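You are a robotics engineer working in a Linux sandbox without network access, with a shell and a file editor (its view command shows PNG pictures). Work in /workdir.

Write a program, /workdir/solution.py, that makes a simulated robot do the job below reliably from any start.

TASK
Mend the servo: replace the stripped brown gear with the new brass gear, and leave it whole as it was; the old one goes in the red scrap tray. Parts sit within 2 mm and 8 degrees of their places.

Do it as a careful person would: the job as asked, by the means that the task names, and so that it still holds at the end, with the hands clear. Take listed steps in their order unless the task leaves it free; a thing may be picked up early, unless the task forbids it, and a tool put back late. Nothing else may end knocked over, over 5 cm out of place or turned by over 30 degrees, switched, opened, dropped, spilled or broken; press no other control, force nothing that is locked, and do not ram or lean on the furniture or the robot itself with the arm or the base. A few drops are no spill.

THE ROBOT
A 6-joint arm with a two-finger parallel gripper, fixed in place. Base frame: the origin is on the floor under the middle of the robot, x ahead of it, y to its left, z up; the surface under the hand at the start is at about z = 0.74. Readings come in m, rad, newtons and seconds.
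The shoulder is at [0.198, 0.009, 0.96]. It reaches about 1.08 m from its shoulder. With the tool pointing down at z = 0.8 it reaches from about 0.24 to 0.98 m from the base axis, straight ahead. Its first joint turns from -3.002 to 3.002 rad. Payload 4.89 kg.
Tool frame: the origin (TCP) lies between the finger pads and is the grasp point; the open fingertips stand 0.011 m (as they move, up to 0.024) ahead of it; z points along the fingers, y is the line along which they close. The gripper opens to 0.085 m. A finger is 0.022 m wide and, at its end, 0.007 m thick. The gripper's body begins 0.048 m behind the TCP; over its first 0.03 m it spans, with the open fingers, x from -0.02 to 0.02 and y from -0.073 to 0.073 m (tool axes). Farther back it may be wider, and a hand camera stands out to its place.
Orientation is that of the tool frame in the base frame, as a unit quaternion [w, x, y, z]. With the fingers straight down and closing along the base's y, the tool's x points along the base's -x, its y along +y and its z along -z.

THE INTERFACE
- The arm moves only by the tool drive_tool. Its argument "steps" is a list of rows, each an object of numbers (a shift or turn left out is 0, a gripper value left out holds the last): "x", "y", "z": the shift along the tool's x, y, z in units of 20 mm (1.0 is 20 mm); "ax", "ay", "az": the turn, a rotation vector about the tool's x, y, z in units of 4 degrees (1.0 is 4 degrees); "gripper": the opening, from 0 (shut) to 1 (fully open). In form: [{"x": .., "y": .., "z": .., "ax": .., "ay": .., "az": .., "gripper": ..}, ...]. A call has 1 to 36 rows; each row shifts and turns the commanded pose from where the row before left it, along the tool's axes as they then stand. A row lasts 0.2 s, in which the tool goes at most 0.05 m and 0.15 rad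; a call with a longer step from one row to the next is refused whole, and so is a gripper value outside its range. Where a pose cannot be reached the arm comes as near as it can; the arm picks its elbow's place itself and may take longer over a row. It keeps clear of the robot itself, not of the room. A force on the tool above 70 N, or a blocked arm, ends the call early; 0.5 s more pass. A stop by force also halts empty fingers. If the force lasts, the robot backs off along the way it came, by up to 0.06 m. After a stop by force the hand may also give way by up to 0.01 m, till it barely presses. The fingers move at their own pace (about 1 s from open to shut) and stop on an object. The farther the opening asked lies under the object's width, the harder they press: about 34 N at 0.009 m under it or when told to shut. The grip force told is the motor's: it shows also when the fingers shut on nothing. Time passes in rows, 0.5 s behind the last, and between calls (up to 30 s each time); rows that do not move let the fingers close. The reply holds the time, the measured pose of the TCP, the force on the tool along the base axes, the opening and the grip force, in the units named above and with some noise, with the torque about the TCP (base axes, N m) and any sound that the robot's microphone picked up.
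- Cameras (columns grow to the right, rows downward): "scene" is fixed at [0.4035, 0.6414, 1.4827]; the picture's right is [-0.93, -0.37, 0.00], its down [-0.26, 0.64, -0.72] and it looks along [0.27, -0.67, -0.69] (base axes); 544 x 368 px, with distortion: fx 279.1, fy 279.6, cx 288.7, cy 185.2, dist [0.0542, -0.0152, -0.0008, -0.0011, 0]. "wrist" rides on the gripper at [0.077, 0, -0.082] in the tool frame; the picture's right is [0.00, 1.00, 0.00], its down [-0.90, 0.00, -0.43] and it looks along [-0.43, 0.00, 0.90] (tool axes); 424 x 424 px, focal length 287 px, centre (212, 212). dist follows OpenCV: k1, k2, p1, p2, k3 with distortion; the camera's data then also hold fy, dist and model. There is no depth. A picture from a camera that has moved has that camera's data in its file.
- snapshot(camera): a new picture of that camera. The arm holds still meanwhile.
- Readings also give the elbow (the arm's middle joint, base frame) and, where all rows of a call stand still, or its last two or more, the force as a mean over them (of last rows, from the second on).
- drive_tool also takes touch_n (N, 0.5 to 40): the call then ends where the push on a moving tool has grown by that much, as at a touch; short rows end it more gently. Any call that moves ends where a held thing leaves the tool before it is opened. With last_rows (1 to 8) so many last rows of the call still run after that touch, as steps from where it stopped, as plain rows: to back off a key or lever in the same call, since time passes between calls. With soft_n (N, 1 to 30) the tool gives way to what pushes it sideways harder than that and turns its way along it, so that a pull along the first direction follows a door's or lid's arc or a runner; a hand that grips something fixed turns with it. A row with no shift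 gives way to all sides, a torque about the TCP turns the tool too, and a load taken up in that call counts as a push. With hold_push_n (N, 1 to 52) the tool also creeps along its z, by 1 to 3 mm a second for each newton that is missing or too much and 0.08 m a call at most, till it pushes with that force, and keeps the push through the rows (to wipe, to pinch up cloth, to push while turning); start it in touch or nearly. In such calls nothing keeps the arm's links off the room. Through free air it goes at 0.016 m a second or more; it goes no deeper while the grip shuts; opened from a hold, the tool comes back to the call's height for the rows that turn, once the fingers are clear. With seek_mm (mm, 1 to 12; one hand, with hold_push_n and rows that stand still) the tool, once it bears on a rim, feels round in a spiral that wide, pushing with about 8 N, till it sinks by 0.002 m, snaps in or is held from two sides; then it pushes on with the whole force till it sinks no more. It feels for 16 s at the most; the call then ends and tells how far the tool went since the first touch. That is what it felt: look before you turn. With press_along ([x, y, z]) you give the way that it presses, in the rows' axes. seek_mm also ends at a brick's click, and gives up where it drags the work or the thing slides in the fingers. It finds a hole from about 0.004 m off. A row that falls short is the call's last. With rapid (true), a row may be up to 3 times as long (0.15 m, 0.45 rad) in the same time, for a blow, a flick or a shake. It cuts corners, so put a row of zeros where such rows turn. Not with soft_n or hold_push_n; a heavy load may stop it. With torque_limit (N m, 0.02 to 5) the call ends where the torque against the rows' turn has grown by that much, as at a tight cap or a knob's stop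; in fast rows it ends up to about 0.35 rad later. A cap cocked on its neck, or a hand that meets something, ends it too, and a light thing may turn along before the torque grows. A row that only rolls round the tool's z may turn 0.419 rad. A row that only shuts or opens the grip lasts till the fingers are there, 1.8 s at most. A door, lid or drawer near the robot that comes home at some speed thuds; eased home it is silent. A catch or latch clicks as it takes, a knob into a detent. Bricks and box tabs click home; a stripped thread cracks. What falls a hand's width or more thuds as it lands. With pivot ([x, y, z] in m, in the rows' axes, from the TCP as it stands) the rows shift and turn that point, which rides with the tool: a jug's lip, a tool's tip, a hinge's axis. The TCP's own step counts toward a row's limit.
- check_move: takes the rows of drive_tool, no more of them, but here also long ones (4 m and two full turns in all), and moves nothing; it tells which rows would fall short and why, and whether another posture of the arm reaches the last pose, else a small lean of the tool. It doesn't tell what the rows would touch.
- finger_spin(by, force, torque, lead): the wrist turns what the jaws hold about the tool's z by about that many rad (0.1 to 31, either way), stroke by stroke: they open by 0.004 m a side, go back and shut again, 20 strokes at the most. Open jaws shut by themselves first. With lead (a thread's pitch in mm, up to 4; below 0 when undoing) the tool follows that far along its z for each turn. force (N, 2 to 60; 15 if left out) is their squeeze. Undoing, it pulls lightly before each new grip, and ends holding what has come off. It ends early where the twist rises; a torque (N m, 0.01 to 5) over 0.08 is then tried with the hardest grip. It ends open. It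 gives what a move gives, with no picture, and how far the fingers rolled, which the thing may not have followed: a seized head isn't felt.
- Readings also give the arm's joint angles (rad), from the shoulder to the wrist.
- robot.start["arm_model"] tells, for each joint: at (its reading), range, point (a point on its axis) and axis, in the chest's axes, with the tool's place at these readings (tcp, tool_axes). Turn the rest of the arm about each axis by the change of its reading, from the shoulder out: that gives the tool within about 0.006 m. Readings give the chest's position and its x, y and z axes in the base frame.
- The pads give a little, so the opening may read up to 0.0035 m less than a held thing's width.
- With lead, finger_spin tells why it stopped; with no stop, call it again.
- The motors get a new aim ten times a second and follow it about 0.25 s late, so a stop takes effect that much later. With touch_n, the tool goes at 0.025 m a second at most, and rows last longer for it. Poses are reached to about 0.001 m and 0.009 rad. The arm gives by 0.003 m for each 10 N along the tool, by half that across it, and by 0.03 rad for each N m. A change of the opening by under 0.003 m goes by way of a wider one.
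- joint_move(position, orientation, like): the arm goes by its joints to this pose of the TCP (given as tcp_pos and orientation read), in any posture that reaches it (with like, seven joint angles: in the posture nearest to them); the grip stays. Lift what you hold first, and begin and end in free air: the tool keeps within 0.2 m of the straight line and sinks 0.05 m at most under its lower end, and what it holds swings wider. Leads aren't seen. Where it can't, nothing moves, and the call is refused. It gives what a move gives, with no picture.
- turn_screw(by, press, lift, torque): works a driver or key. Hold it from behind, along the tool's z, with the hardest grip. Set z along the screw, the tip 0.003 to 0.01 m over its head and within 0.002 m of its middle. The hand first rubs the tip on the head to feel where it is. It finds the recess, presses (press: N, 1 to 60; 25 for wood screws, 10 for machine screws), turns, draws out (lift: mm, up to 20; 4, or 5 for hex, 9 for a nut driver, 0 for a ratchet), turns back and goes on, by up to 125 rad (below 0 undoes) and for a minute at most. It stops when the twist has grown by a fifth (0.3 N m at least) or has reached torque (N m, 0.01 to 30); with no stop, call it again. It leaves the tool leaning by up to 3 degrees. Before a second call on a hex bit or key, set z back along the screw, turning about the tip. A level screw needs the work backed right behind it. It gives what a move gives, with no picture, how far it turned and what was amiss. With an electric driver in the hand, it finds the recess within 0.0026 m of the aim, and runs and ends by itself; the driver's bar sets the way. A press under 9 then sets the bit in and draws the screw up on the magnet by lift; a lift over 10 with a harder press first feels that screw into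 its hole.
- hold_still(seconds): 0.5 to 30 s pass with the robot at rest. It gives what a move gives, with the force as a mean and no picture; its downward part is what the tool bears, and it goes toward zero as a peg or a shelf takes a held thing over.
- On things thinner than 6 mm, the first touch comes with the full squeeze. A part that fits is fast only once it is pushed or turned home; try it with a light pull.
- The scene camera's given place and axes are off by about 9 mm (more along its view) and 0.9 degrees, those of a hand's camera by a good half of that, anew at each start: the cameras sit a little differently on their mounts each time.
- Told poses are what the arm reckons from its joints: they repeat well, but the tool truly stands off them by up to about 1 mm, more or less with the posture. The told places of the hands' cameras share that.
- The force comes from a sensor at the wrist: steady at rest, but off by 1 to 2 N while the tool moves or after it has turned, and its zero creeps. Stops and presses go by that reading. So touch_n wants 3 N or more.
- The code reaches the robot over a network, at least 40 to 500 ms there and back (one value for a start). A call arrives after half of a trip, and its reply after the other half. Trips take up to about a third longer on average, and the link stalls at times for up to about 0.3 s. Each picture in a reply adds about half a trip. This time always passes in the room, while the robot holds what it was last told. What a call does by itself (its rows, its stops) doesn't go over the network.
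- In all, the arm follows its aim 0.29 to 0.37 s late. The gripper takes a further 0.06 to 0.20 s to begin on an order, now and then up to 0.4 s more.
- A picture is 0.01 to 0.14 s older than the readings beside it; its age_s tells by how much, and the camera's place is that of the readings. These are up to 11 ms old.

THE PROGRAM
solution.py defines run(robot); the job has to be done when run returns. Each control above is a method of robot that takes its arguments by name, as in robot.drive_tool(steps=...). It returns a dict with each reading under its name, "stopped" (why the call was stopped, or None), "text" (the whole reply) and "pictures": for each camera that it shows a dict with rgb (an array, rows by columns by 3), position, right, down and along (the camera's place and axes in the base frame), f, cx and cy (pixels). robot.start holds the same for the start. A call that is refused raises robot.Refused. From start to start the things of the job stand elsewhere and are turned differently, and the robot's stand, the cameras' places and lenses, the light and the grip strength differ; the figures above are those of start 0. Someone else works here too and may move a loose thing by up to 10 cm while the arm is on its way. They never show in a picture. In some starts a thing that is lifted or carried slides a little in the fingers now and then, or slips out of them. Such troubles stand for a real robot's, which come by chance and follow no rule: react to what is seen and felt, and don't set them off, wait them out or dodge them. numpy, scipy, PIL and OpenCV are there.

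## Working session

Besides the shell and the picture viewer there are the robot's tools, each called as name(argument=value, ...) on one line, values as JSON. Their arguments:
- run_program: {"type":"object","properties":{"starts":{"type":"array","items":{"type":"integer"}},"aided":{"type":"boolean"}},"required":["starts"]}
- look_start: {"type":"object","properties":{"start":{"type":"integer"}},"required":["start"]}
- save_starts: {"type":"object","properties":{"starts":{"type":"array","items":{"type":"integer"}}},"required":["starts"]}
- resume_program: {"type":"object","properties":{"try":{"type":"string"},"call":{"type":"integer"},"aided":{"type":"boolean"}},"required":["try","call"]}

Start 0 reads:
clock: 0.0
tcp_pos: [0.2258, -0.4989, 1.0338]
orientation: [0.0, 0.0, 1.0, 0.0]
ft_force: [0.0, 0.0, 0.0]
wrist_torque: [0.0, 0.0, 0.0]
finger_gap: 0.0851
grasp_force: 0.0
joint angles: [-1.508, 0.075, 0.0, 1.775, 1.85, 1.571, -1.506]
elbow: [0.069, -0.0309, 1.3841]
chest position: [-0.0001, 0.0002, 0.9599]
chest axes: [[1.0, 0.0, 0.0], [0.0, 1.0, 0.0], [0.0, 0.0, 1.0]]
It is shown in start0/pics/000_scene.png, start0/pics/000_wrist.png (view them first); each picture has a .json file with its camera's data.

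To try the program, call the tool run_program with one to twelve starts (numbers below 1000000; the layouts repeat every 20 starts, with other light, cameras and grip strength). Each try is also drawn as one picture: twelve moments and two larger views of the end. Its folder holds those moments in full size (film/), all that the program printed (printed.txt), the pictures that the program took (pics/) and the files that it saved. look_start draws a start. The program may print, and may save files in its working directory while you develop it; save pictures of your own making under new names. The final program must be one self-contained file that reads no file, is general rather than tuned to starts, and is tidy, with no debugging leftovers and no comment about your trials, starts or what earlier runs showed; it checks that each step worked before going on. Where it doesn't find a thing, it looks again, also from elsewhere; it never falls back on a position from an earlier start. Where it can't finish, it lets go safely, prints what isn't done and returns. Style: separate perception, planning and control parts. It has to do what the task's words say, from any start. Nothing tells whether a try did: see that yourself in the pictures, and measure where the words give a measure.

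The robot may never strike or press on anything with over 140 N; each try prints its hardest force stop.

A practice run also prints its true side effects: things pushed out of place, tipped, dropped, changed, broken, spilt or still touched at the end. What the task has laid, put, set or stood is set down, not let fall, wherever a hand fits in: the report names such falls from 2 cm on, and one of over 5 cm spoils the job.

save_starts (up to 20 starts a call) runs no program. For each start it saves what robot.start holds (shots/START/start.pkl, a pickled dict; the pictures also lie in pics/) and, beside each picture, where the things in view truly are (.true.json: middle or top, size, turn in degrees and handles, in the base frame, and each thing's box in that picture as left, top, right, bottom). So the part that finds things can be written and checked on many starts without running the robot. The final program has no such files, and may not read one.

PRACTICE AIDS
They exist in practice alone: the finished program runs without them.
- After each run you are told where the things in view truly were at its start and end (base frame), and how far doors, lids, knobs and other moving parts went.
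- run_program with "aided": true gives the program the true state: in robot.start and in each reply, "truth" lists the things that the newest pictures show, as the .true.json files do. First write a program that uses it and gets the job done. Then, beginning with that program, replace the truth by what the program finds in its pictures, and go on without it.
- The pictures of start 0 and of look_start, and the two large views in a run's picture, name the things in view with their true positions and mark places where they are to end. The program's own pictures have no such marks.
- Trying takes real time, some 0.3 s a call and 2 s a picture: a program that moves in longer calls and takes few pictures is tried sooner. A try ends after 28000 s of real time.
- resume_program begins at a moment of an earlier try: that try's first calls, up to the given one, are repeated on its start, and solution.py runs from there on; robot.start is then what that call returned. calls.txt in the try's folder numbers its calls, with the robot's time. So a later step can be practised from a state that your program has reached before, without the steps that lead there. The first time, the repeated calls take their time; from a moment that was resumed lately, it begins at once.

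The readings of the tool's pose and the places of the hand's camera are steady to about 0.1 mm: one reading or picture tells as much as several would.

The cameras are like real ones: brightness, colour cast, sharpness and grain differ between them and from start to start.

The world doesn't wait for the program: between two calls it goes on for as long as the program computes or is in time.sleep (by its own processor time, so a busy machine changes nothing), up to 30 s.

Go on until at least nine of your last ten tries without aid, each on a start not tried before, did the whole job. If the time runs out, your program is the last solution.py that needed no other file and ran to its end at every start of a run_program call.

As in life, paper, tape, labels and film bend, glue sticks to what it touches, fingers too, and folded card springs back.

```bash
cd /workdir; ls -laR . | head -50; cat start0/pics/*.json; nproc; free -g
```

```text
.:
total 16
drwxr-xr-x  4 agent agent 4096 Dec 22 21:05 .
drwxr-xr-x 22 root  root  4096 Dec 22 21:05 ..
drwxr-xr-x  2 agent agent 4096 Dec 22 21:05 pics
drwxr-xr-x  3 agent agent 4096 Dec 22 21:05 start0

./pics:
total 8
drwxr-xr-x 2 agent agent 4096 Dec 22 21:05 .
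drwxr-xr-x 4 agent agent 4096 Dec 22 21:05 ..

./start0:
total 12
drwxr-xr-x 3 agent agent 4096 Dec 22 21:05 .
drwxr-xr-x 4 agent agent 4096 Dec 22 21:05 ..
drwxr-xr-x 2 agent agent 4096 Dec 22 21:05 pics

./start0/pics:
total 536
drwxr-xr-x 2 agent agent   4096 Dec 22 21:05 .
drwxr-xr-x 3 agent agent   4096 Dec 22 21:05 ..
-rw-r--r-- 1 agent agent    278 Jan  1  1970 000_scene.json
-rw-r--r-- 1 agent agent 269510 Jan  1  1970 000_scene.png
-rw-r--r-- 1 agent agent    196 Jan  1  1970 000_wrist.json
-rw-r--r-- 1 agent agent 259393 Jan  1  1970 000_wrist.png
{"position": [0.4035, 0.6414, 1.4827], "right": [-0.9273, -0.3744, 0.0], "down": [-0.2586, 0.6406, -0.723], "along": [0.2707, -0.6704, -0.6908], "f": 279.1, "cx": 288.7, "cy": 185.2, "fy": 279.6, "dist": [0.0542, -0.0152, -0.0008, -0.0011, 0], "model": "radial", "age_s": 0.113}{"position": [0.149, -0.4986, 1.1153], "right": [0.0008, 1.0, -0.0007], "down": [0.9027, -0.0004, 0.4304], "along": [0.4304, -0.001, -0.9027], "f": 286.8, "cx": 212.0, "cy": 212.0, "age_s": 0.112}2
               total        used        free      shared  buff/cache   available
Mem:               3           0           3           0           0           3
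Swap:              0           0           0
```

View /workdir/start0/pics/000_scene.png

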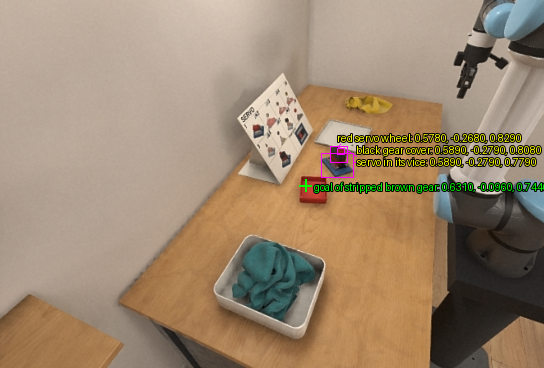

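View /workdir/start0/pics/000_wrist.png

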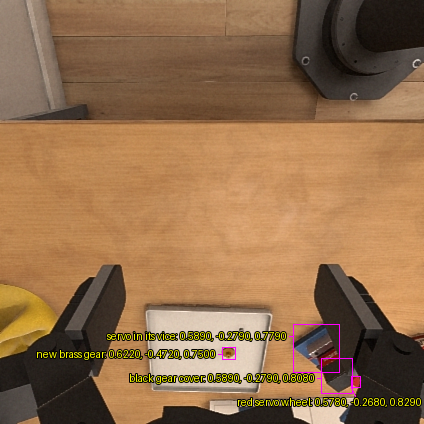

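save_starts(starts=[0,1,2,3,4,5,6,7,8,9,10,11,12,13,14,15,16,17,18,19])

```text
shots/0: start.pkl, pics/000_scene.true.json, pics/000_wrist.true.json
shots/1: start.pkl, pics/000_scene.true.json, pics/000_wrist.true.json
shots/2: start.pkl, pics/000_scene.true.json, pics/000_wrist.true.json
shots/3: start.pkl, pics/000_scene.true.json, pics/000_wrist.true.json
shots/4: start.pkl, pics/000_scene.true.json, pics/000_wrist.true.json
shots/5: start.pkl, pics/000_scene.true.json, pics/000_wrist.true.json
shots/6: start.pkl, pics/000_scene.true.json, pics/000_wrist.true.json
shots/7: start.pkl, pics/000_scene.true.json, pics/000_wrist.true.json
shots/8: start.pkl, pics/000_scene.true.json, pics/000_wrist.true.json
shots/9: start.pkl, pics/000_scene.true.json, pics/000_wrist.true.json
shots/10: start.pkl, pics/000_scene.true.json, pics/000_wrist.true.json
shots/11: start.pkl, pics/000_scene.true.json, pics/000_wrist.true.json
shots/12: start.pkl, pics/000_scene.true.json, pics/000_wrist.true.json
shots/13: start.pkl, pics/000_scene.true.json, pics/000_wrist.true.json
shots/14: start.pkl, pics/000_scene.true.json, pics/000_wrist.true.json
shots/15: start.pkl, pics/000_scene.true.json, pics/000_wrist.true.json
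shots/16: start.pkl, pics/000_scene.true.json, pics/000_wrist.true.json
shots/17: start.pkl, pics/000_scene.true.json, pics/000_wrist.true.json
shots/18: start.pkl, pics/000_scene.true.json, pics/000_wrist.true.json
shots/19: start.pkl, pics/000_scene.true.json, pics/000_wrist.true.json
```

look_start(start=1)

```text
clock: 0.0
tcp_pos: [0.4139, -0.4651, 1.0843]
orientation: [0.0, -0.001, 1.0, 0.0]
ft_force: [0.0, 0.0, 0.0]
wrist_torque: [0.0, 0.0, 0.0]
finger_gap: 0.0853
grasp_force: 0.1
joint angles: [-1.152, 0.19, 0.0, 1.511, 1.7, 1.571, -1.154]
elbow: [0.0989, -0.07, 1.3771]
chest position: [0.0, -0.0001, 0.9598]
chest axes: [[1.0, 0.0004, 0.0], [-0.0004, 1.0, 0.0], [0.0, 0.0, 1.0]]
pictures: runs/002_start1/pics/000_scene.png, runs/002_start1/pics/000_wrist.png
```

```bash
cd /workdir; ls shots/0 shots/0/pics; for i in 0 1 2; do cat shots/$i/pics/*.true.json; echo; done; python3 -c "
import pickle
d=pickle.load(open('shots/0/start.pkl','rb'))
for k,v in d.items():
    if k=='pictures':
        for c,p in v.items(): print(c,{a:(b if a!='rgb' else b.shape) for a,b in p.items()})
    else: print(k,v)
"; python3 -c "import cv2,scipy,numpy;print(cv2.__version__,scipy.__version__,numpy.__version__)"; pip list 2>/dev/null
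```

```text
shots/0:
pics
start.pkl

shots/0/pics:
000_scene.json
000_scene.png
000_scene.true.json
000_wrist.json
000_wrist.png
000_wrist.true.json
{"time_s": 0.0, "things": [{"name": "servo in its vice", "centre": [0.589, -0.279, 0.779], "size": [0.12, 0.084, 0.078], "yaw": -44.0, "tilt": 0, "foot_top_z": [0.74, 0.818], "box": [321, 153, 353, 177]}, {"name": "new brass gear", "centre": [0.622, -0.472, 0.75], "size": [0.023, 0.022, 0.012], "yaw": 102.0, "tilt": 0, "foot_top_z": [0.744, 0.756]}, {"name": "black gear cover", "centre": [0.589, -0.279, 0.808], "size": [0.068, 0.034, 0.028], "yaw": -44.0, "tilt": 0, "foot_top_z": [0.794, 0.822], "box": [330, 146, 347, 162]}, {"name": "red servo wheel", "centre": [0.578, -0.268, 0.829], "size": [0.03, 0.03, 0.01], "yaw": -44.0, "tilt": 0, "foot_top_z": [0.824, 0.834], "box": [337, 148, 344, 154]}, {"name": "scrap tray", "top": [0.631, -0.096, 0.744], "size": [0.114, 0.094], "yaw": -72.0}]}{"time_s": 0.0, "things": [{"name": "servo in its vice", "centre": [0.589, -0.279, 0.779], "size": [0.12, 0.084, 0.078], "yaw": -44.0, "tilt": 0, "foot_top_z": [0.74, 0.818], "box": [293, 324, 339, 372]}, {"name": "new brass gear", "centre": [0.622, -0.472, 0.75], "size": [0.023, 0.022, 0.012], "yaw": 102.0, "tilt": 0, "foot_top_z": [0.744, 0.756], "box": [222, 347, 235, 359]}, {"name": "black gear cover", "centre": [0.589, -0.279, 0.808], "size": [0.068, 0.034, 0.028], "yaw": -44.0, "tilt": 0, "foot_top_z": [0.794, 0.822], "box": [321, 358, 352, 393]}, {"name": "red servo wheel", "centre": [0.578, -0.268, 0.829], "size": [0.03, 0.03, 0.01], "yaw": -44.0, "tilt": 0, "foot_top_z": [0.824, 0.834], "box": [351, 376, 360, 387]}, {"name": "scrap tray", "top": [0.631, -0.096, 0.744], "size": [0.114, 0.094], "yaw": -72.0}]}
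{"time_s": 0.0, "things": [{"name": "servo in its vice", "centre": [0.647, -0.359, 0.779], "size": [0.12, 0.084, 0.078], "yaw": -122.0, "tilt": 0, "foot_top_z": [0.74, 0.818], "box": [374, 203, 417, 239]}, {"name": "new brass gear", "centre": [0.587, -0.605, 0.75], "size": [0.023, 0.022, 0.012], "yaw": -132.0, "tilt": 0, "foot_top_z": [0.744, 0.756], "box": [461, 293, 474, 304]}, {"name": "black gear cover", "centre": [0.647, -0.359, 0.808], "size": [0.068, 0.034, 0.028], "yaw": -122.0, "tilt": 0, "foot_top_z": [0.794, 0.822], "box": [388, 197, 411, 220]}, {"name": "red servo wheel", "centre": [0.656, -0.346, 0.829], "size": [0.03, 0.03, 0.01], "yaw": -122.0, "tilt": 0, "foot_top_z": [0.824, 0.834], "box": [393, 193, 405, 202]}, {"name": "scrap tray", "top": [0.607, -0.182, 0.744], "size": [0.114, 0.094], "yaw": -76.0}, {"name": "white servo tray", "centre": [0.607, -0.617, 0.749], "size": [0.22, 0.22, 0.018], "yaw": -97.0, "tilt": 0, "foot_top_z": [0.74, 0.758], "box": [404, 246, 563, 375]}]}{"time_s": 0.0, "things": [{"name": "servo in its vice", "centre": [0.647, -0.359, 0.779], "size": [0.12, 0.084, 0.078], "yaw": -122.0, "tilt": 0, "foot_top_z": [0.74, 0.818], "box": [229, 234, 312, 289]}, {"name": "new brass gear", "centre": [0.587, -0.605, 0.75], "size": [0.023, 0.022, 0.012], "yaw": -132.0, "tilt": 0, "foot_top_z": [0.744, 0.756], "box": [120, 231, 136, 245]}, {"name": "black gear cover", "centre": [0.647, -0.359, 0.808], "size": [0.068, 0.034, 0.028], "yaw": -122.0, "tilt": 0, "foot_top_z": [0.794, 0.822], "box": [253, 270, 303, 308]}, {"name": "red servo wheel", "centre": [0.656, -0.346, 0.829], "size": [0.03, 0.03, 0.01], "yaw": -122.0, "tilt": 0, "foot_top_z": [0.824, 0.834], "box": [278, 298, 299, 315]}, {"name": "scrap tray", "top": [0.607, -0.182, 0.744],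 "size": [0.114, 0.094], "yaw": -76.0}, {"name": "white servo tray", "centre": [0.607, -0.617, 0.749], "size": [0.22, 0.22, 0.018], "yaw": -97.0, "tilt": 0, "foot_top_z": [0.74, 0.758], "box": [48, 179, 192, 305]}]}
{"time_s": 0.0, "things": [{"name": "servo in its vice", "centre": [0.679, -0.308, 0.779], "size": [0.12, 0.084, 0.078], "yaw": -61.0, "tilt": 0, "foot_top_z": [0.74, 0.818], "box": [407, 235, 471, 290]}, {"name": "new brass gear", "centre": [0.583, -0.209, 0.746], "size": [0.023, 0.022, 0.012], "yaw": -81.0, "tilt": 0, "foot_top_z": [0.74, 0.752], "box": [378, 233, 388, 241]}, {"name": "black gear cover", "centre": [0.679, -0.308, 0.808], "size": [0.068, 0.034, 0.028], "yaw": -61.0, "tilt": 0, "foot_top_z": [0.794, 0.822], "box": [429, 233, 470, 266]}, {"name": "red servo wheel", "centre": [0.671, -0.294, 0.829], "size": [0.03, 0.03, 0.01], "yaw": -61.0, "tilt": 0, "foot_top_z": [0.824, 0.834], "box": [439, 234, 454, 246]}, {"name": "scrap tray", "top": [0.609, -0.042, 0.744], "size": [0.114, 0.094], "yaw": -77.0}, {"name": "teal junior t-shirt", "centre": [0.616, 0.299, 0.778], "corners": [[0.516, 0.223, 0.749], [0.678, 0.227, 0.751], [0.712, 0.36, 0.745], [0.562, 0.4, 0.762]], "top_z": 0.852, "own_corners": [[0.609, 0.276, 0.773], [0.642, 0.297, 0.746], [0.557, 0.323, 0.745], [0.712, 0.36, 0.745]], "lies_open": 0.17, "neck": [0.631, 0.369, 0.746], "box": [309, 118, 352, 141]}, {"name": "white laundry tub", "centre": [0.61, 0.31, 0.775], "size": [0.25, 0.2, 0.07], "yaw": 0.0, "tilt": 0, "foot_top_z": [0.74, 0.81], "box": [296, 111, 365, 155]}, {"name": "red scrap tray", "centre": [0.609, -0.042, 0.755], "size": [0.12, 0.1, 0.03], "yaw": -77.0, "tilt": 0, "foot_top_z": [0.74, 0.77], "box": [343, 175, 389, 211]}]}{"time_s": 0.0, "things": [{"name": "servo in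 its vice", "centre": [0.679, -0.308, 0.779], "size": [0.12, 0.084, 0.078], "yaw": -61.0, "tilt": 0, "foot_top_z": [0.74, 0.818]}, {"name": "new brass gear", "centre": [0.583, -0.209, 0.746], "size": [0.023, 0.022, 0.012], "yaw": -81.0, "tilt": 0, "foot_top_z": [0.74, 0.752]}, {"name": "black gear cover", "centre": [0.679, -0.308, 0.808], "size": [0.068, 0.034, 0.028], "yaw": -61.0, "tilt": 0, "foot_top_z": [0.794, 0.822]}, {"name": "red servo wheel", "centre": [0.671, -0.294, 0.829], "size": [0.03, 0.03, 0.01], "yaw": -61.0, "tilt": 0, "foot_top_z": [0.824, 0.834]}, {"name": "scrap tray", "top": [0.609, -0.042, 0.744], "size": [0.114, 0.094], "yaw": -77.0}, {"name": "teal junior t-shirt", "centre": [0.616, 0.299, 0.778], "corners": [[0.516, 0.223, 0.749], [0.678, 0.227, 0.751], [0.712, 0.36, 0.745], [0.562, 0.4, 0.762]], "top_z": 0.852, "own_corners": [[0.609, 0.276, 0.773], [0.642, 0.297, 0.746], [0.557, 0.323, 0.745], [0.712, 0.36, 0.745]], "lies_open": 0.17, "neck": [0.631, 0.369, 0.746], "box": [238, 135, 401, 313]}, {"name": "white laundry tub", "centre": [0.61, 0.31, 0.775], "size": [0.25, 0.2, 0.07], "yaw": 0.0, "tilt": 0, "foot_top_z": [0.74, 0.81], "box": [228, 112, 424, 327]}, {"name": "red scrap tray", "centre": [0.609, -0.042, 0.755], "size": [0.12, 0.1, 0.03], "yaw": -77.0, "tilt": 0, "foot_top_z": [0.74, 0.77], "box": [0, 167, 90, 264]}]}
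stopped None
text clock: 0.0
tcp_pos: [0.2258, -0.4989, 1.0338]
orientation: [0.0, 0.0, 1.0, 0.0]
ft_force: [0.0, 0.0, 0.0]
wrist_torque: [0.0, 0.0, 0.0]
finger_gap: 0.0851
grasp_force: 0.0
joint angles: [-1.508, 0.075, 0.0, 1.775, 1.85, 1.571, -1.506]
elbow: [0.069, -0.0309, 1.3841]
chest position: [-0.0001, 0.0002, 0.9599]
chest axes: [[1.0, 0.0, 0.0], [0.0, 1.0, 0.0], [0.0, 0.0, 1.0]]
clock 0.0
tcp_pos [0.2258, -0.4989, 1.0338]
orientation [0.0, 0.0, 1.0, 0.0]
ft_force [0.0, 0.0, 0.0]
wrist_torque [0.0, 0.0, 0.0]
finger_gap 0.0851
grasp_force 0.0
joint angles [-1.508, 0.075, 0.0, 1.775, 1.85, 1.571, -1.506]
elbow [0.069, -0.0309, 1.3841]
chest position [-0.0001, 0.0002, 0.9599]
chest axes [[1.0, 0.0, 0.0], [0.0, 1.0, 0.0], [0.0, 0.0, 1.0]]
scene {'position': array([0.4035, 0.6414, 1.4827]), 'right': array([-0.9273, -0.3744,  0.    ]), 'down': array([-0.2586,  0.6406, -0.723 ]), 'along': array([ 0.2707, -0.6704, -0.6908]), 'f': 279.1, 'cx': 288.7, 'cy': 185.2, 'fy': 279.6, 'dist': array([ 0.0542, -0.0152, -0.0008, -0.0011,  0.    ]), 'model': 'radial', 'age_s': 0.113, 'rgb': (368, 544, 3)}
wrist {'position': array([ 0.149 , -0.4986,  1.1153]), 'right': array([ 8.e-04,  1.e+00, -7.e-04]), 'down': array([ 9.027e-01, -4.000e-04,  4.304e-01]), 'along': array([ 0.4304, -0.001 , -0.9027]), 'f': 286.8, 'cx': 212.0, 'cy': 212.0, 'age_s': 0.112, 'rgb': (424, 424, 3)}
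arm_model {'at': [-1.50744, 0.07418, 0.0, 1.77552, 1.84987, 1.5708, -1.50709], 'range': [[-2.96706, 2.96706], [-1.65806, 1.95477], [0.0, 0.0], [0.03491, 2.86234], [-1.15192, 4.76475], [-2.96706, 2.96706], [-3.05433, 3.05433]], 'point': [[0.06, 0.0, 0.0], [0.1977, 0.0087, 0.0], [0.1977, 0.0087, 0.0], [0.069, -0.031, 0.4238], [0.0928, -0.4071, 0.3159], [0.2196, -0.3991, 0.3159], [0.2259, -0.4989, 0.2159]], 'axis': [[0.0, 0.0, 1.0], [0.998, 0.0633, 0.0], [0.0, 0.0, 0.0], [0.998, 0.0633, 0.0], [-0.998, -0.0633, 0.0], [-0.0633, 0.998, 0.0], [0.0, 0.0, -1.0]], 'slides': [False, False, False, False, False, False, False], 'tcp': [0.2259, -0.4989, 0.0738], 'tool_axes': [[-1.0, 0.0004, 0.0], [0.0004, 1.0, 0.0], [0.0, 0.0, -1.0]]}
4.12.0 1.16.1 2.3.5
```

View /workdir/runs/002_start1/pics/000_scene.png

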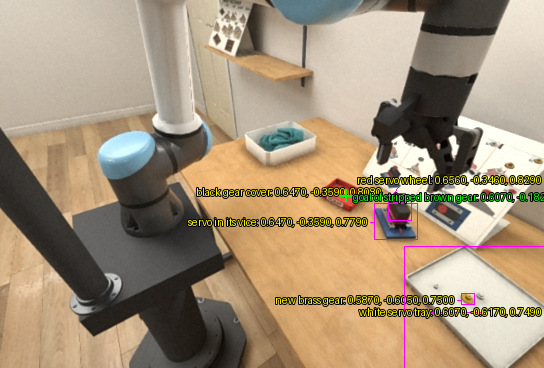

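View /workdir/runs/002_start1/pics/000_wrist.png

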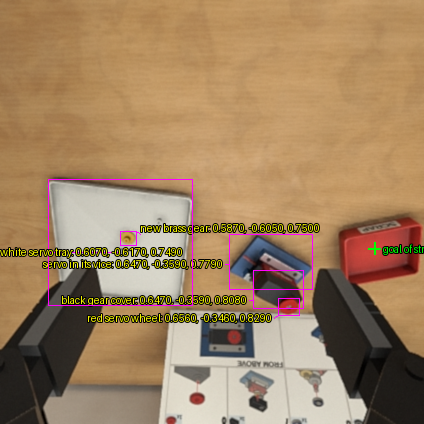

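```bash
cd /workdir; mkdir -p dev; cat > dev/mont.py <<'E'
import cv2,numpy as np,json,pickle
for cam,n,c in(('scene',10,3),('wrist',20,5)):
  ims=[cv2.imread(f'shots/{i}/pics/000_{cam}.png') for i in range(20)]
  for i,im in enumerate(ims): cv2.putText(im,str(i),(5,20),0,0.7,(0,255,0),2)
  print([im.shape for im in ims])
  for k in range(0,20,n):
    s=ims[k:k+n]
    while len(s)%c: s.append(s[0]*0)
    cv2.imwrite(f'dev/m_{cam}{k}.png',np.vstack([np.hstack(s[j:j+c]) for j in range(0,len(s),c)]))
for i in range(20):
    d=pickle.load(open(f'shots/{i}/start.pkl','rb'))
    T={}
    for cam in('scene','wrist'):
        for t in json.load(open(f'shots/{i}/pics/000_{cam}.true.json'))['things']: T[t['name']]=t
    print(i,d['tcp_pos'],d['chest position'],d['pictures']['scene']['position'],d['pictures']['wrist']['f'],d['joint angles'])
    for n,t in T.items(): print('    ',n,t.get('centre',t.get('top')),t.get('size'),t.get('yaw'),t.get('foot_top_z'))
E
python3 dev/mont.py
```

```text
[(368, 544, 3), (368, 544, 3), (368, 544, 3), (368, 544, 3), (368, 544, 3), (368, 544, 3), (368, 544, 3), (368, 544, 3), (368, 544, 3), (368, 544, 3), (368, 544, 3), (368, 544, 3), (368, 544, 3), (368, 544, 3), (368, 544, 3), (368, 544, 3), (368, 544, 3), (368, 544, 3), (368, 544, 3), (368, 544, 3)]
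[(424, 424, 3), (424, 424, 3), (424, 424, 3), (424, 424, 3), (424, 424, 3), (424, 424, 3), (424, 424, 3), (424, 424, 3), (424, 424, 3), (424, 424, 3), (424, 424, 3), (424, 424, 3), (424, 424, 3), (424, 424, 3), (424, 424, 3), (424, 424, 3), (424, 424, 3), (424, 424, 3), (424, 424, 3), (424, 424, 3)]
0 [0.2258, -0.4989, 1.0338] [-0.0001, 0.0002, 0.9599] [0.4035 0.6414 1.4827] 286.8 [-1.508, 0.075, 0.0, 1.775, 1.85, 1.571, -1.506]
     servo in its vice [0.589, -0.279, 0.779] [0.12, 0.084, 0.078] -44.0 [0.74, 0.818]
     new brass gear [0.622, -0.472, 0.75] [0.023, 0.022, 0.012] 102.0 [0.744, 0.756]
     black gear cover [0.589, -0.279, 0.808] [0.068, 0.034, 0.028] -44.0 [0.794, 0.822]
     red servo wheel [0.578, -0.268, 0.829] [0.03, 0.03, 0.01] -44.0 [0.824, 0.834]
     scrap tray [0.631, -0.096, 0.744] [0.114, 0.094] -72.0 None
1 [0.4139, -0.4651, 1.0843] [0.0, -0.0001, 0.9598] [ 0.0558 -0.6417  1.3237] 286.8 [-1.152, 0.19, 0.0, 1.511, 1.7, 1.571, -1.154]
     servo in its vice [0.647, -0.359, 0.779] [0.12, 0.084, 0.078] -122.0 [0.74, 0.818]
     new brass gear [0.587, -0.605, 0.75] [0.023, 0.022, 0.012] -132.0 [0.744, 0.756]
     black gear cover [0.647, -0.359, 0.808] [0.068, 0.034, 0.028] -122.0 [0.794, 0.822]
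     red servo wheel [0.656, -0.346, 0.829] [0.03, 0.03, 0.01] -122.0 [0.824, 0.834]
     scrap tray [0.607, -0.182, 0.744] [0.114, 0.094] -76.0 None
     white servo tray [0.607, -0.617, 0.749] [0.22, 0.22, 0.018] -97.0 [0.74, 0.758]
2 [0.5292, 0.1846, 0.9933] [0.0001, -0.0, 0.9601] [ 0.2221 -0.4914  1.3224] 286.8 [0.106, 0.056, 0.0, 1.904, 1.96, 1.571, 0.106]
     servo in its vice [0.679, -0.308, 0.779] [0.12, 0.084, 0.078] -61.0 [0.74, 0.818]
     new brass gear [0.583, -0.209, 0.746] [0.023, 0.022, 0.012] -81.0 [0.74, 0.752]
     black gear cover [0.679, -0.308, 0.808] [0.068, 0.034, 0.028] -61.0 [0.794, 0.822]
     red servo wheel [0.671, -0.294, 0.829] [0.03, 0.03, 0.01] -61.0 [0.824, 0.834]
     scrap tray [0.609, -0.042, 0.744] [0.114, 0.094] -77.0 None
     teal junior t-shirt [0.616, 0.299, 0.778] None None None
     white laundry tub [0.61, 0.31, 0.775] [0.25, 0.2, 0.07] 0.0 [0.74, 0.81]
     red scrap tray [0.609, -0.042, 0.755] [0.12, 0.1, 0.03] -77.0 [0.74, 0.77]
3 [0.391, 0.3668, 1.0216] [-0.0, -0.0, 0.9599] [ 0.3956 -0.6404  1.3242] 286.8 [0.562, 0.007, 0.0, 1.878, 1.885, 1.571, 0.562]
     servo in its vice [0.271, 0.493, 0.779] [0.12, 0.084, 0.078] -44.0 [0.74, 0.818]
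     new brass gear [0.316, 0.612, 0.746] [0.023, 0.022, 0.012] -106.0 [0.74, 0.752]
     black gear cover [0.271, 0.493, 0.808] [0.068, 0.034, 0.028] -44.0 [0.794, 0.822]
     red servo wheel [0.259, 0.505, 0.829] [0.03, 0.03, 0.01] -44.0 [0.824, 0.834]
     white servo tray [0.54, 0.554, 0.749] [0.22, 0.22, 0.018] 3.0 [0.74, 0.758]
     red scrap tray [0.122, 0.592, 0.755] [0.12, 0.1, 0.03] 0.0 [0.74, 0.77]
4 [0.098, 0.6019, 1.0763] [-0.0001, -0.0001, 0.96] [0.4003 0.6502 1.4787] 286.8 [1.285, 0.237, 0.0, 1.473, 1.71, 1.571, 1.285]
     servo in its vice [0.407, 0.586, 0.779] [0.12, 0.084, 0.078] -19.0 [0.74, 0.818]
     new brass gear [0.637, 0.499, 0.75] [0.023, 0.022, 0.012] 0.0 [0.744, 0.756]
     black gear cover [0.407, 0.586, 0.808] [0.068, 0.034, 0.028] -19.0 [0.794, 0.822]
     red servo wheel [0.392, 0.591, 0.829] [0.03, 0.03, 0.01] -19.0 [0.824, 0.834]
     scrap tray [0.205, 0.572, 0.744] [0.114, 0.094] 13.0 None
     red scrap tray [0.205, 0.572, 0.755] [0.12, 0.1, 0.03] 13.0 [0.74, 0.77]
     teal junior t-shirt [-0.199, 0.566, 0.778] None None None
     white laundry tub [-0.21, 0.56, 0.775] [0.25, 0.2, 0.07] 90.0 [0.74, 0.81]
5 [0.201, -0.4416, 1.0075] [0.0001, -0.0003, 0.9602] [ 0.3973 -0.6439  1.4806] 286.8 [-1.555, -0.058, 0.0, 1.977, 1.92, 1.571, -1.555]
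     servo in its vice [0.578, -0.268, 0.779] [0.12, 0.084, 0.078] -78.0 [0.74, 0.818]
     new brass gear [0.673, -0.438, 0.746] [0.023, 0.022, 0.012] 174.0 [0.74, 0.752]
     black gear cover [0.578, -0.268, 0.808] [0.068, 0.034, 0.028] -78.0 [0.794, 0.822]
     red servo wheel [0.575, -0.252, 0.829] [0.03, 0.03, 0.01] -78.0 [0.824, 0.834]
     scrap tray [0.712, -0.238, 0.744] [0.114, 0.094] 175.0 None
6 [0.0582, 0.5272, 1.0203] [0.0, 0.0, 0.9598] [ 0.4041 -0.4881  1.4892] 286.8 [1.318, 0.087, 0.0, 1.798, 1.885, 1.571, 1.318]
     servo in its vice [0.323, 0.546, 0.779] [0.12, 0.084, 0.078] 7.0 [0.74, 0.818]
     black gear cover [0.323, 0.546, 0.808] [0.068, 0.034, 0.028] 7.0 [0.794, 0.822]
     red servo wheel [0.307, 0.544, 0.829] [0.03, 0.03, 0.01] 7.0 [0.824, 0.834]
     scrap tray [0.162, 0.589, 0.744] [0.114, 0.094] 20.0 None
     red scrap tray [0.162, 0.589, 0.755] [0.12, 0.1, 0.03] 20.0 [0.74, 0.77]
     teal junior t-shirt [-0.199, 0.566, 0.778] None None None
     white laundry tub [-0.21, 0.56, 0.775] [0.25, 0.2, 0.07] 90.0 [0.74, 0.81]
     servo leaflet [0.332, 0.803, 0.873] [0.42, 0.193, 0.265] 0.0 [0.74, 1.005]
7 [0.2878, 0.3754, 1.0767] [0.0001, -0.0002, 0.9601] [0.0534 0.5046 1.4801] 286.8 [0.717, -0.164, 0.0, 1.89, 1.728, 1.573, 0.716]
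     servo in its vice [0.338, 0.6, 0.779] [0.12, 0.084, 0.078] -25.0 [0.74, 0.818]
     new brass gear [0.543, 0.601, 0.75] [0.023, 0.022, 0.012] -113.0 [0.744, 0.756]
     black gear cover [0.338, 0.6, 0.808] [0.068, 0.034, 0.028] -25.0 [0.794, 0.822]
     red servo wheel [0.323, 0.607, 0.829] [0.03, 0.03, 0.01] -25.0 [0.824, 0.834]
     scrap tray [0.186, 0.618, 0.744] [0.114, 0.094] 0.0 None
     red scrap tray [0.186, 0.618, 0.755] [0.12, 0.1, 0.03] 0.0 [0.74, 0.77]
8 [-0.1042, 0.5507, 1.0853] [0.0001, 0.0001, 0.96] [ 0.4028 -0.6391  1.4854] 286.8 [1.625, 0.166, 0.0, 1.538, 1.702, 1.571, 1.625]
     servo in its vice [0.248, 0.634, 0.779] [0.12, 0.084, 0.078] -8.0 [0.74, 0.818]
     new brass gear [0.327, 0.509, 0.746] [0.023, 0.022, 0.012] -57.0 [0.74, 0.752]
     black gear cover [0.248, 0.634, 0.808] [0.068, 0.034, 0.028] -8.0 [0.794, 0.822]
     red servo wheel [0.232, 0.636, 0.829] [0.03, 0.03, 0.01] -8.0 [0.824, 0.834]
     scrap tray [0.295, 0.379, 0.744] [0.114, 0.094] 90.0 None
     teal junior t-shirt [-0.249, 0.566, 0.778] None None None
     white laundry tub [-0.26, 0.56, 0.775] [0.25, 0.2, 0.07] 90.0 [0.74, 0.81]
9 [0.6148, 0.0805, 1.0355] [-0.0001, -0.0002, 0.96] [ 0.4081 -0.4954  1.3227] 286.8 [-0.098, 0.155, 0.0, 1.679, 1.834, 1.571, -0.098]
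     servo in its vice [0.677, -0.277, 0.779] [0.12, 0.084, 0.078] -85.0 [0.74, 0.818]
     new brass gear [0.631, -0.472, 0.75] [0.023, 0.022, 0.012] -48.0 [0.744, 0.756]
     black gear cover [0.677, -0.277, 0.808] [0.068, 0.034, 0.028] -85.0 [0.794, 0.822]
     red servo wheel [0.676, -0.261, 0.829] [0.03, 0.03, 0.01] -85.0 [0.824, 0.834]
     scrap tray [0.7, -0.097, 0.744] [0.114, 0.094] -80.0 None
     teal junior t-shirt [0.666, 0.3, 0.778] None None None
     red scrap tray [0.7, -0.097, 0.755] [0.12, 0.1, 0.03] -80.0 [0.74, 0.77]
     white laundry tub [0.66, 0.31, 0.775] [0.25, 0.2, 0.07] 0.0 [0.74, 0.81]
10 [0.2669, 0.5759, 0.9969] [0.0, -0.0001, 0.9601] [ 0.3938 -0.6423  1.3235] 286.8 [1.005, 0.302, 0.0, 1.599, 1.901, 1.571, 1.005]
     servo in its vice [0.372, 0.566, 0.779] [0.12, 0.084, 0.078] -41.0 [0.74, 0.818]
     new brass gear [0.533, 0.416, 0.746] [0.023, 0.022, 0.012] -163.0 [0.74, 0.752]
     black gear cover [0.372, 0.566, 0.808] [0.068, 0.034, 0.028] -41.0 [0.794, 0.822]
     red servo wheel [0.36, 0.576, 0.829] [0.03, 0.03, 0.01] -41.0 [0.824, 0.834]
     scrap tray [0.152, 0.566, 0.744] [0.114, 0.094] 16.0 None
     red scrap tray [0.152, 0.566, 0.755] [0.12, 0.1, 0.03] 16.0 [0.74, 0.77]
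     servo leaflet [0.315, 0.819, 0.873] [0.42, 0.193, 0.265] 1.0 [0.74, 1.005]
     white servo tray [0.638, 0.57, 0.749] [0.22, 0.22, 0.018] 0.0 [0.74, 0.758]
11 [0.3778, -0.2353, 1.0] [-0.0001, 0.0, 0.9601] [ 0.2271 -0.6443  1.3224] 286.8 [-0.984, -0.23, 0.0, 2.145, 1.913, 1.571, -0.984]
     servo in its vice [0.534, -0.283, 0.779] [0.12, 0.084, 0.078] -48.0 [0.74, 0.818]
     new brass gear [0.665, -0.228, 0.746] [0.023, 0.022, 0.012] 177.0 [0.74, 0.752]
     black gear cover [0.534, -0.283, 0.808] [0.068, 0.034, 0.028] -48.0 [0.794, 0.822]
     red servo wheel [0.523, -0.271, 0.829] [0.03, 0.03, 0.01] -48.0 [0.824, 0.834]
     scrap tray [0.603, -0.067, 0.744] [0.114, 0.094] -84.0 None
     red scrap tray [0.603, -0.067, 0.755] [0.12, 0.1, 0.03] -84.0 [0.74, 0.77]
     white servo tray [0.615, -0.515, 0.749] [0.22, 0.22, 0.018] -90.0 [0.74, 0.758]
12 [0.3896, -0.3022, 1.0548] [-0.0, -0.0001, 0.9599] [ 0.0616 -0.6415  1.3283] 286.8 [-1.047, -0.133, 0.0, 1.922, 1.789, 1.571, -1.047]
     servo in its vice [0.661, -0.272, 0.779] [0.12, 0.084, 0.078] -108.0 [0.74, 0.818]
     new brass gear [0.663, -0.154, 0.746] [0.023, 0.022, 0.012] -43.0 [0.74, 0.752]
     black gear cover [0.661, -0.272, 0.808] [0.068, 0.034, 0.028] -108.0 [0.794, 0.822]
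     red servo wheel [0.666, -0.257, 0.829] [0.03, 0.03, 0.01] -108.0 [0.824, 0.834]
     scrap tray [0.776, -0.096, 0.744] [0.114, 0.094] -103.0 None
13 [0.5328, 0.2005, 0.9967] [-0.0, -0.0001, 0.96] [ 0.4059 -0.4954  1.3212] 286.8 [0.138, 0.073, 0.0, 1.876, 1.951, 1.571, 0.138]
     servo in its vice [0.634, -0.299, 0.779] [0.12, 0.084, 0.078] -115.0 [0.74, 0.818]
     new brass gear [0.553, -0.588, 0.75] [0.023, 0.022, 0.012] -26.0 [0.744, 0.756]
     black gear cover [0.634, -0.299, 0.808] [0.068, 0.034, 0.028] -115.0 [0.794, 0.822]
     red servo wheel [0.64, -0.285, 0.829] [0.03, 0.03, 0.01] -115.0 [0.824, 0.834]
     scrap tray [0.625, -0.132, 0.744] [0.114, 0.094] -113.0 None
     teal junior t-shirt [0.616, 0.249, 0.778] None None None
     white laundry tub [0.61, 0.26, 0.775] [0.25, 0.2, 0.07] 0.0 [0.74, 0.81]
     red scrap tray [0.625, -0.132, 0.755] [0.12, 0.1, 0.03] -113.0 [0.74, 0.77]
14 [0.3532, -0.2933, 1.0803] [-0.0001, -0.0001, 0.96] [ 0.3969 -0.6454  1.48  ] 286.8 [-1.115, -0.229, 0.0, 1.932, 1.705, 1.571, -1.115]
     servo in its vice [0.605, -0.206, 0.779] [0.12, 0.084, 0.078] -75.0 [0.74, 0.818]
     new brass gear [0.579, -0.373, 0.746] [0.023, 0.022, 0.012] 14.0 [0.74, 0.752]
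     black gear cover [0.605, -0.206, 0.808] [0.068, 0.034, 0.028] -75.0 [0.794, 0.822]
     red servo wheel [0.601, -0.19, 0.829] [0.03, 0.03, 0.01] -75.0 [0.824, 0.834]
     scrap tray [0.681, -0.043, 0.744] [0.114, 0.094] -82.0 None
15 [0.4001, -0.3785, 1.081] [0.0, -0.0, 0.96] [ 0.4051 -0.6402  1.3251] 286.8 [-1.105, 0.009, 0.0, 1.721, 1.73, 1.571, -1.107]
     servo in its vice [0.526, -0.296, 0.779] [0.12, 0.084, 0.078] -84.0 [0.74, 0.818]
     new brass gear [0.635, -0.374, 0.746] [0.023, 0.022, 0.012] 135.0 [0.74, 0.752]
     black gear cover [0.526, -0.296, 0.808] [0.068, 0.034, 0.028] -84.0 [0.794, 0.822]
     red servo wheel [0.525, -0.28, 0.829] [0.03, 0.03, 0.01] -84.0 [0.824, 0.834]
     scrap tray [0.659, -0.269, 0.744] [0.114, 0.094] -13.0 None
     white servo tray [0.607, -0.533, 0.749] [0.22, 0.22, 0.018] -89.0 [0.74, 0.758]
     red scrap tray [0.659, -0.269, 0.755] [0.12, 0.1, 0.03] -13.0 [0.74, 0.77]
16 [0.1208, 0.5301, 1.0296] [-0.0001, 0.0001, 0.9601] [ 0.4003 -0.6373  1.333 ] 286.8 [1.203, 0.096, 0.0, 1.765, 1.861, 1.571, 1.203]
     servo in its vice [0.289, 0.577, 0.779] [0.12, 0.084, 0.078] 1.0 [0.74, 0.818]
     new brass gear [0.369, 0.482, 0.746] [0.023, 0.022, 0.012] -108.0 [0.74, 0.752]
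     black gear cover [0.289, 0.577, 0.808] [0.068, 0.034, 0.028] 1.0 [0.794, 0.822]
     red servo wheel [0.273, 0.577, 0.829] [0.03, 0.03, 0.01] 1.0 [0.824, 0.834]
     scrap tray [0.11, 0.599, 0.744] [0.114, 0.094] -35.0 None
     red scrap tray [0.11, 0.599, 0.755] [0.12, 0.1, 0.03] -35.0 [0.74, 0.77]
     servo leaflet [0.313, 0.817, 0.873] [0.42, 0.193, 0.265] 1.0 [0.74, 1.005]
     teal junior t-shirt [-0.249, 0.566, 0.778] None None None
17 [-0.0573, 0.577, 1.0185] [0.0001, 0.0002, 0.96] [0.3936 0.4979 1.3206] 286.8 [1.543, 0.232, 0.0, 1.63, 1.864, 1.571, 1.543]
     servo in its vice [0.274, 0.509, 0.779] [0.12, 0.084, 0.078] 10.0 [0.74, 0.818]
     new brass gear [0.511, 0.406, 0.746] [0.023, 0.022, 0.012] -44.0 [0.74, 0.752]
     black gear cover [0.274, 0.509, 0.808] [0.068, 0.034, 0.028] 10.0 [0.794, 0.822]
     red servo wheel [0.258, 0.506, 0.829] [0.03, 0.03, 0.01] 10.0 [0.824, 0.834]
     scrap tray [0.125, 0.629, 0.744] [0.114, 0.094] 0.0 None
     teal junior t-shirt [-0.249, 0.566, 0.778] None None None
     white laundry tub [-0.26, 0.56, 0.775] [0.25, 0.2, 0.07] 90.0 [0.74, 0.81]
     red scrap tray [0.125, 0.629, 0.755] [0.12, 0.1, 0.03] 0.0 [0.74, 0.77]
18 [0.4464, -0.3331, 1.1004] [0.0001, 0.0002, 0.96] [ 0.0529 -0.4959  1.4798] 286.8 [-0.977, 0.005, 0.0, 1.674, 1.681, 1.571, -0.977]
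     servo in its vice [0.632, -0.257, 0.779] [0.12, 0.084, 0.078] -134.0 [0.74, 0.818]
     new brass gear [0.605, -0.517, 0.75] [0.023, 0.022, 0.012] -150.0 [0.744, 0.756]
     black gear cover [0.632, -0.257, 0.808] [0.068, 0.034, 0.028] -134.0 [0.794, 0.822]
     red servo wheel [0.643, -0.246, 0.829] [0.03, 0.03, 0.01] -134.0 [0.824, 0.834]
     scrap tray [0.664, -0.046, 0.744] [0.114, 0.094] -98.0 None
19 [0.5701, -0.0203, 1.002] [-0.0, -0.0001, 0.96] [0.4064 0.4902 1.3263] 286.8 [-0.305, 0.063, 0.0, 1.874, 1.937, 1.571, -0.305]
     servo in its vice [0.552, -0.391, 0.779] [0.12, 0.084, 0.078] -44.0 [0.74, 0.818]
     black gear cover [0.552, -0.391, 0.808] [0.068, 0.034, 0.028] -44.0 [0.794, 0.822]
     red servo wheel [0.541, -0.379, 0.829] [0.03, 0.03, 0.01] -44.0 [0.824, 0.834]
     scrap tray [0.621, -0.211, 0.744] [0.114, 0.094] -66.0 None
     teal junior t-shirt [0.616, 0.149, 0.778] None None None
     white laundry tub [0.61, 0.16, 0.775] [0.25, 0.2, 0.07] 0.0 [0.74, 0.81]
     red scrap tray [0.621, -0.211, 0.755] [0.12, 0.1, 0.03] -66.0 [0.74, 0.77]
```

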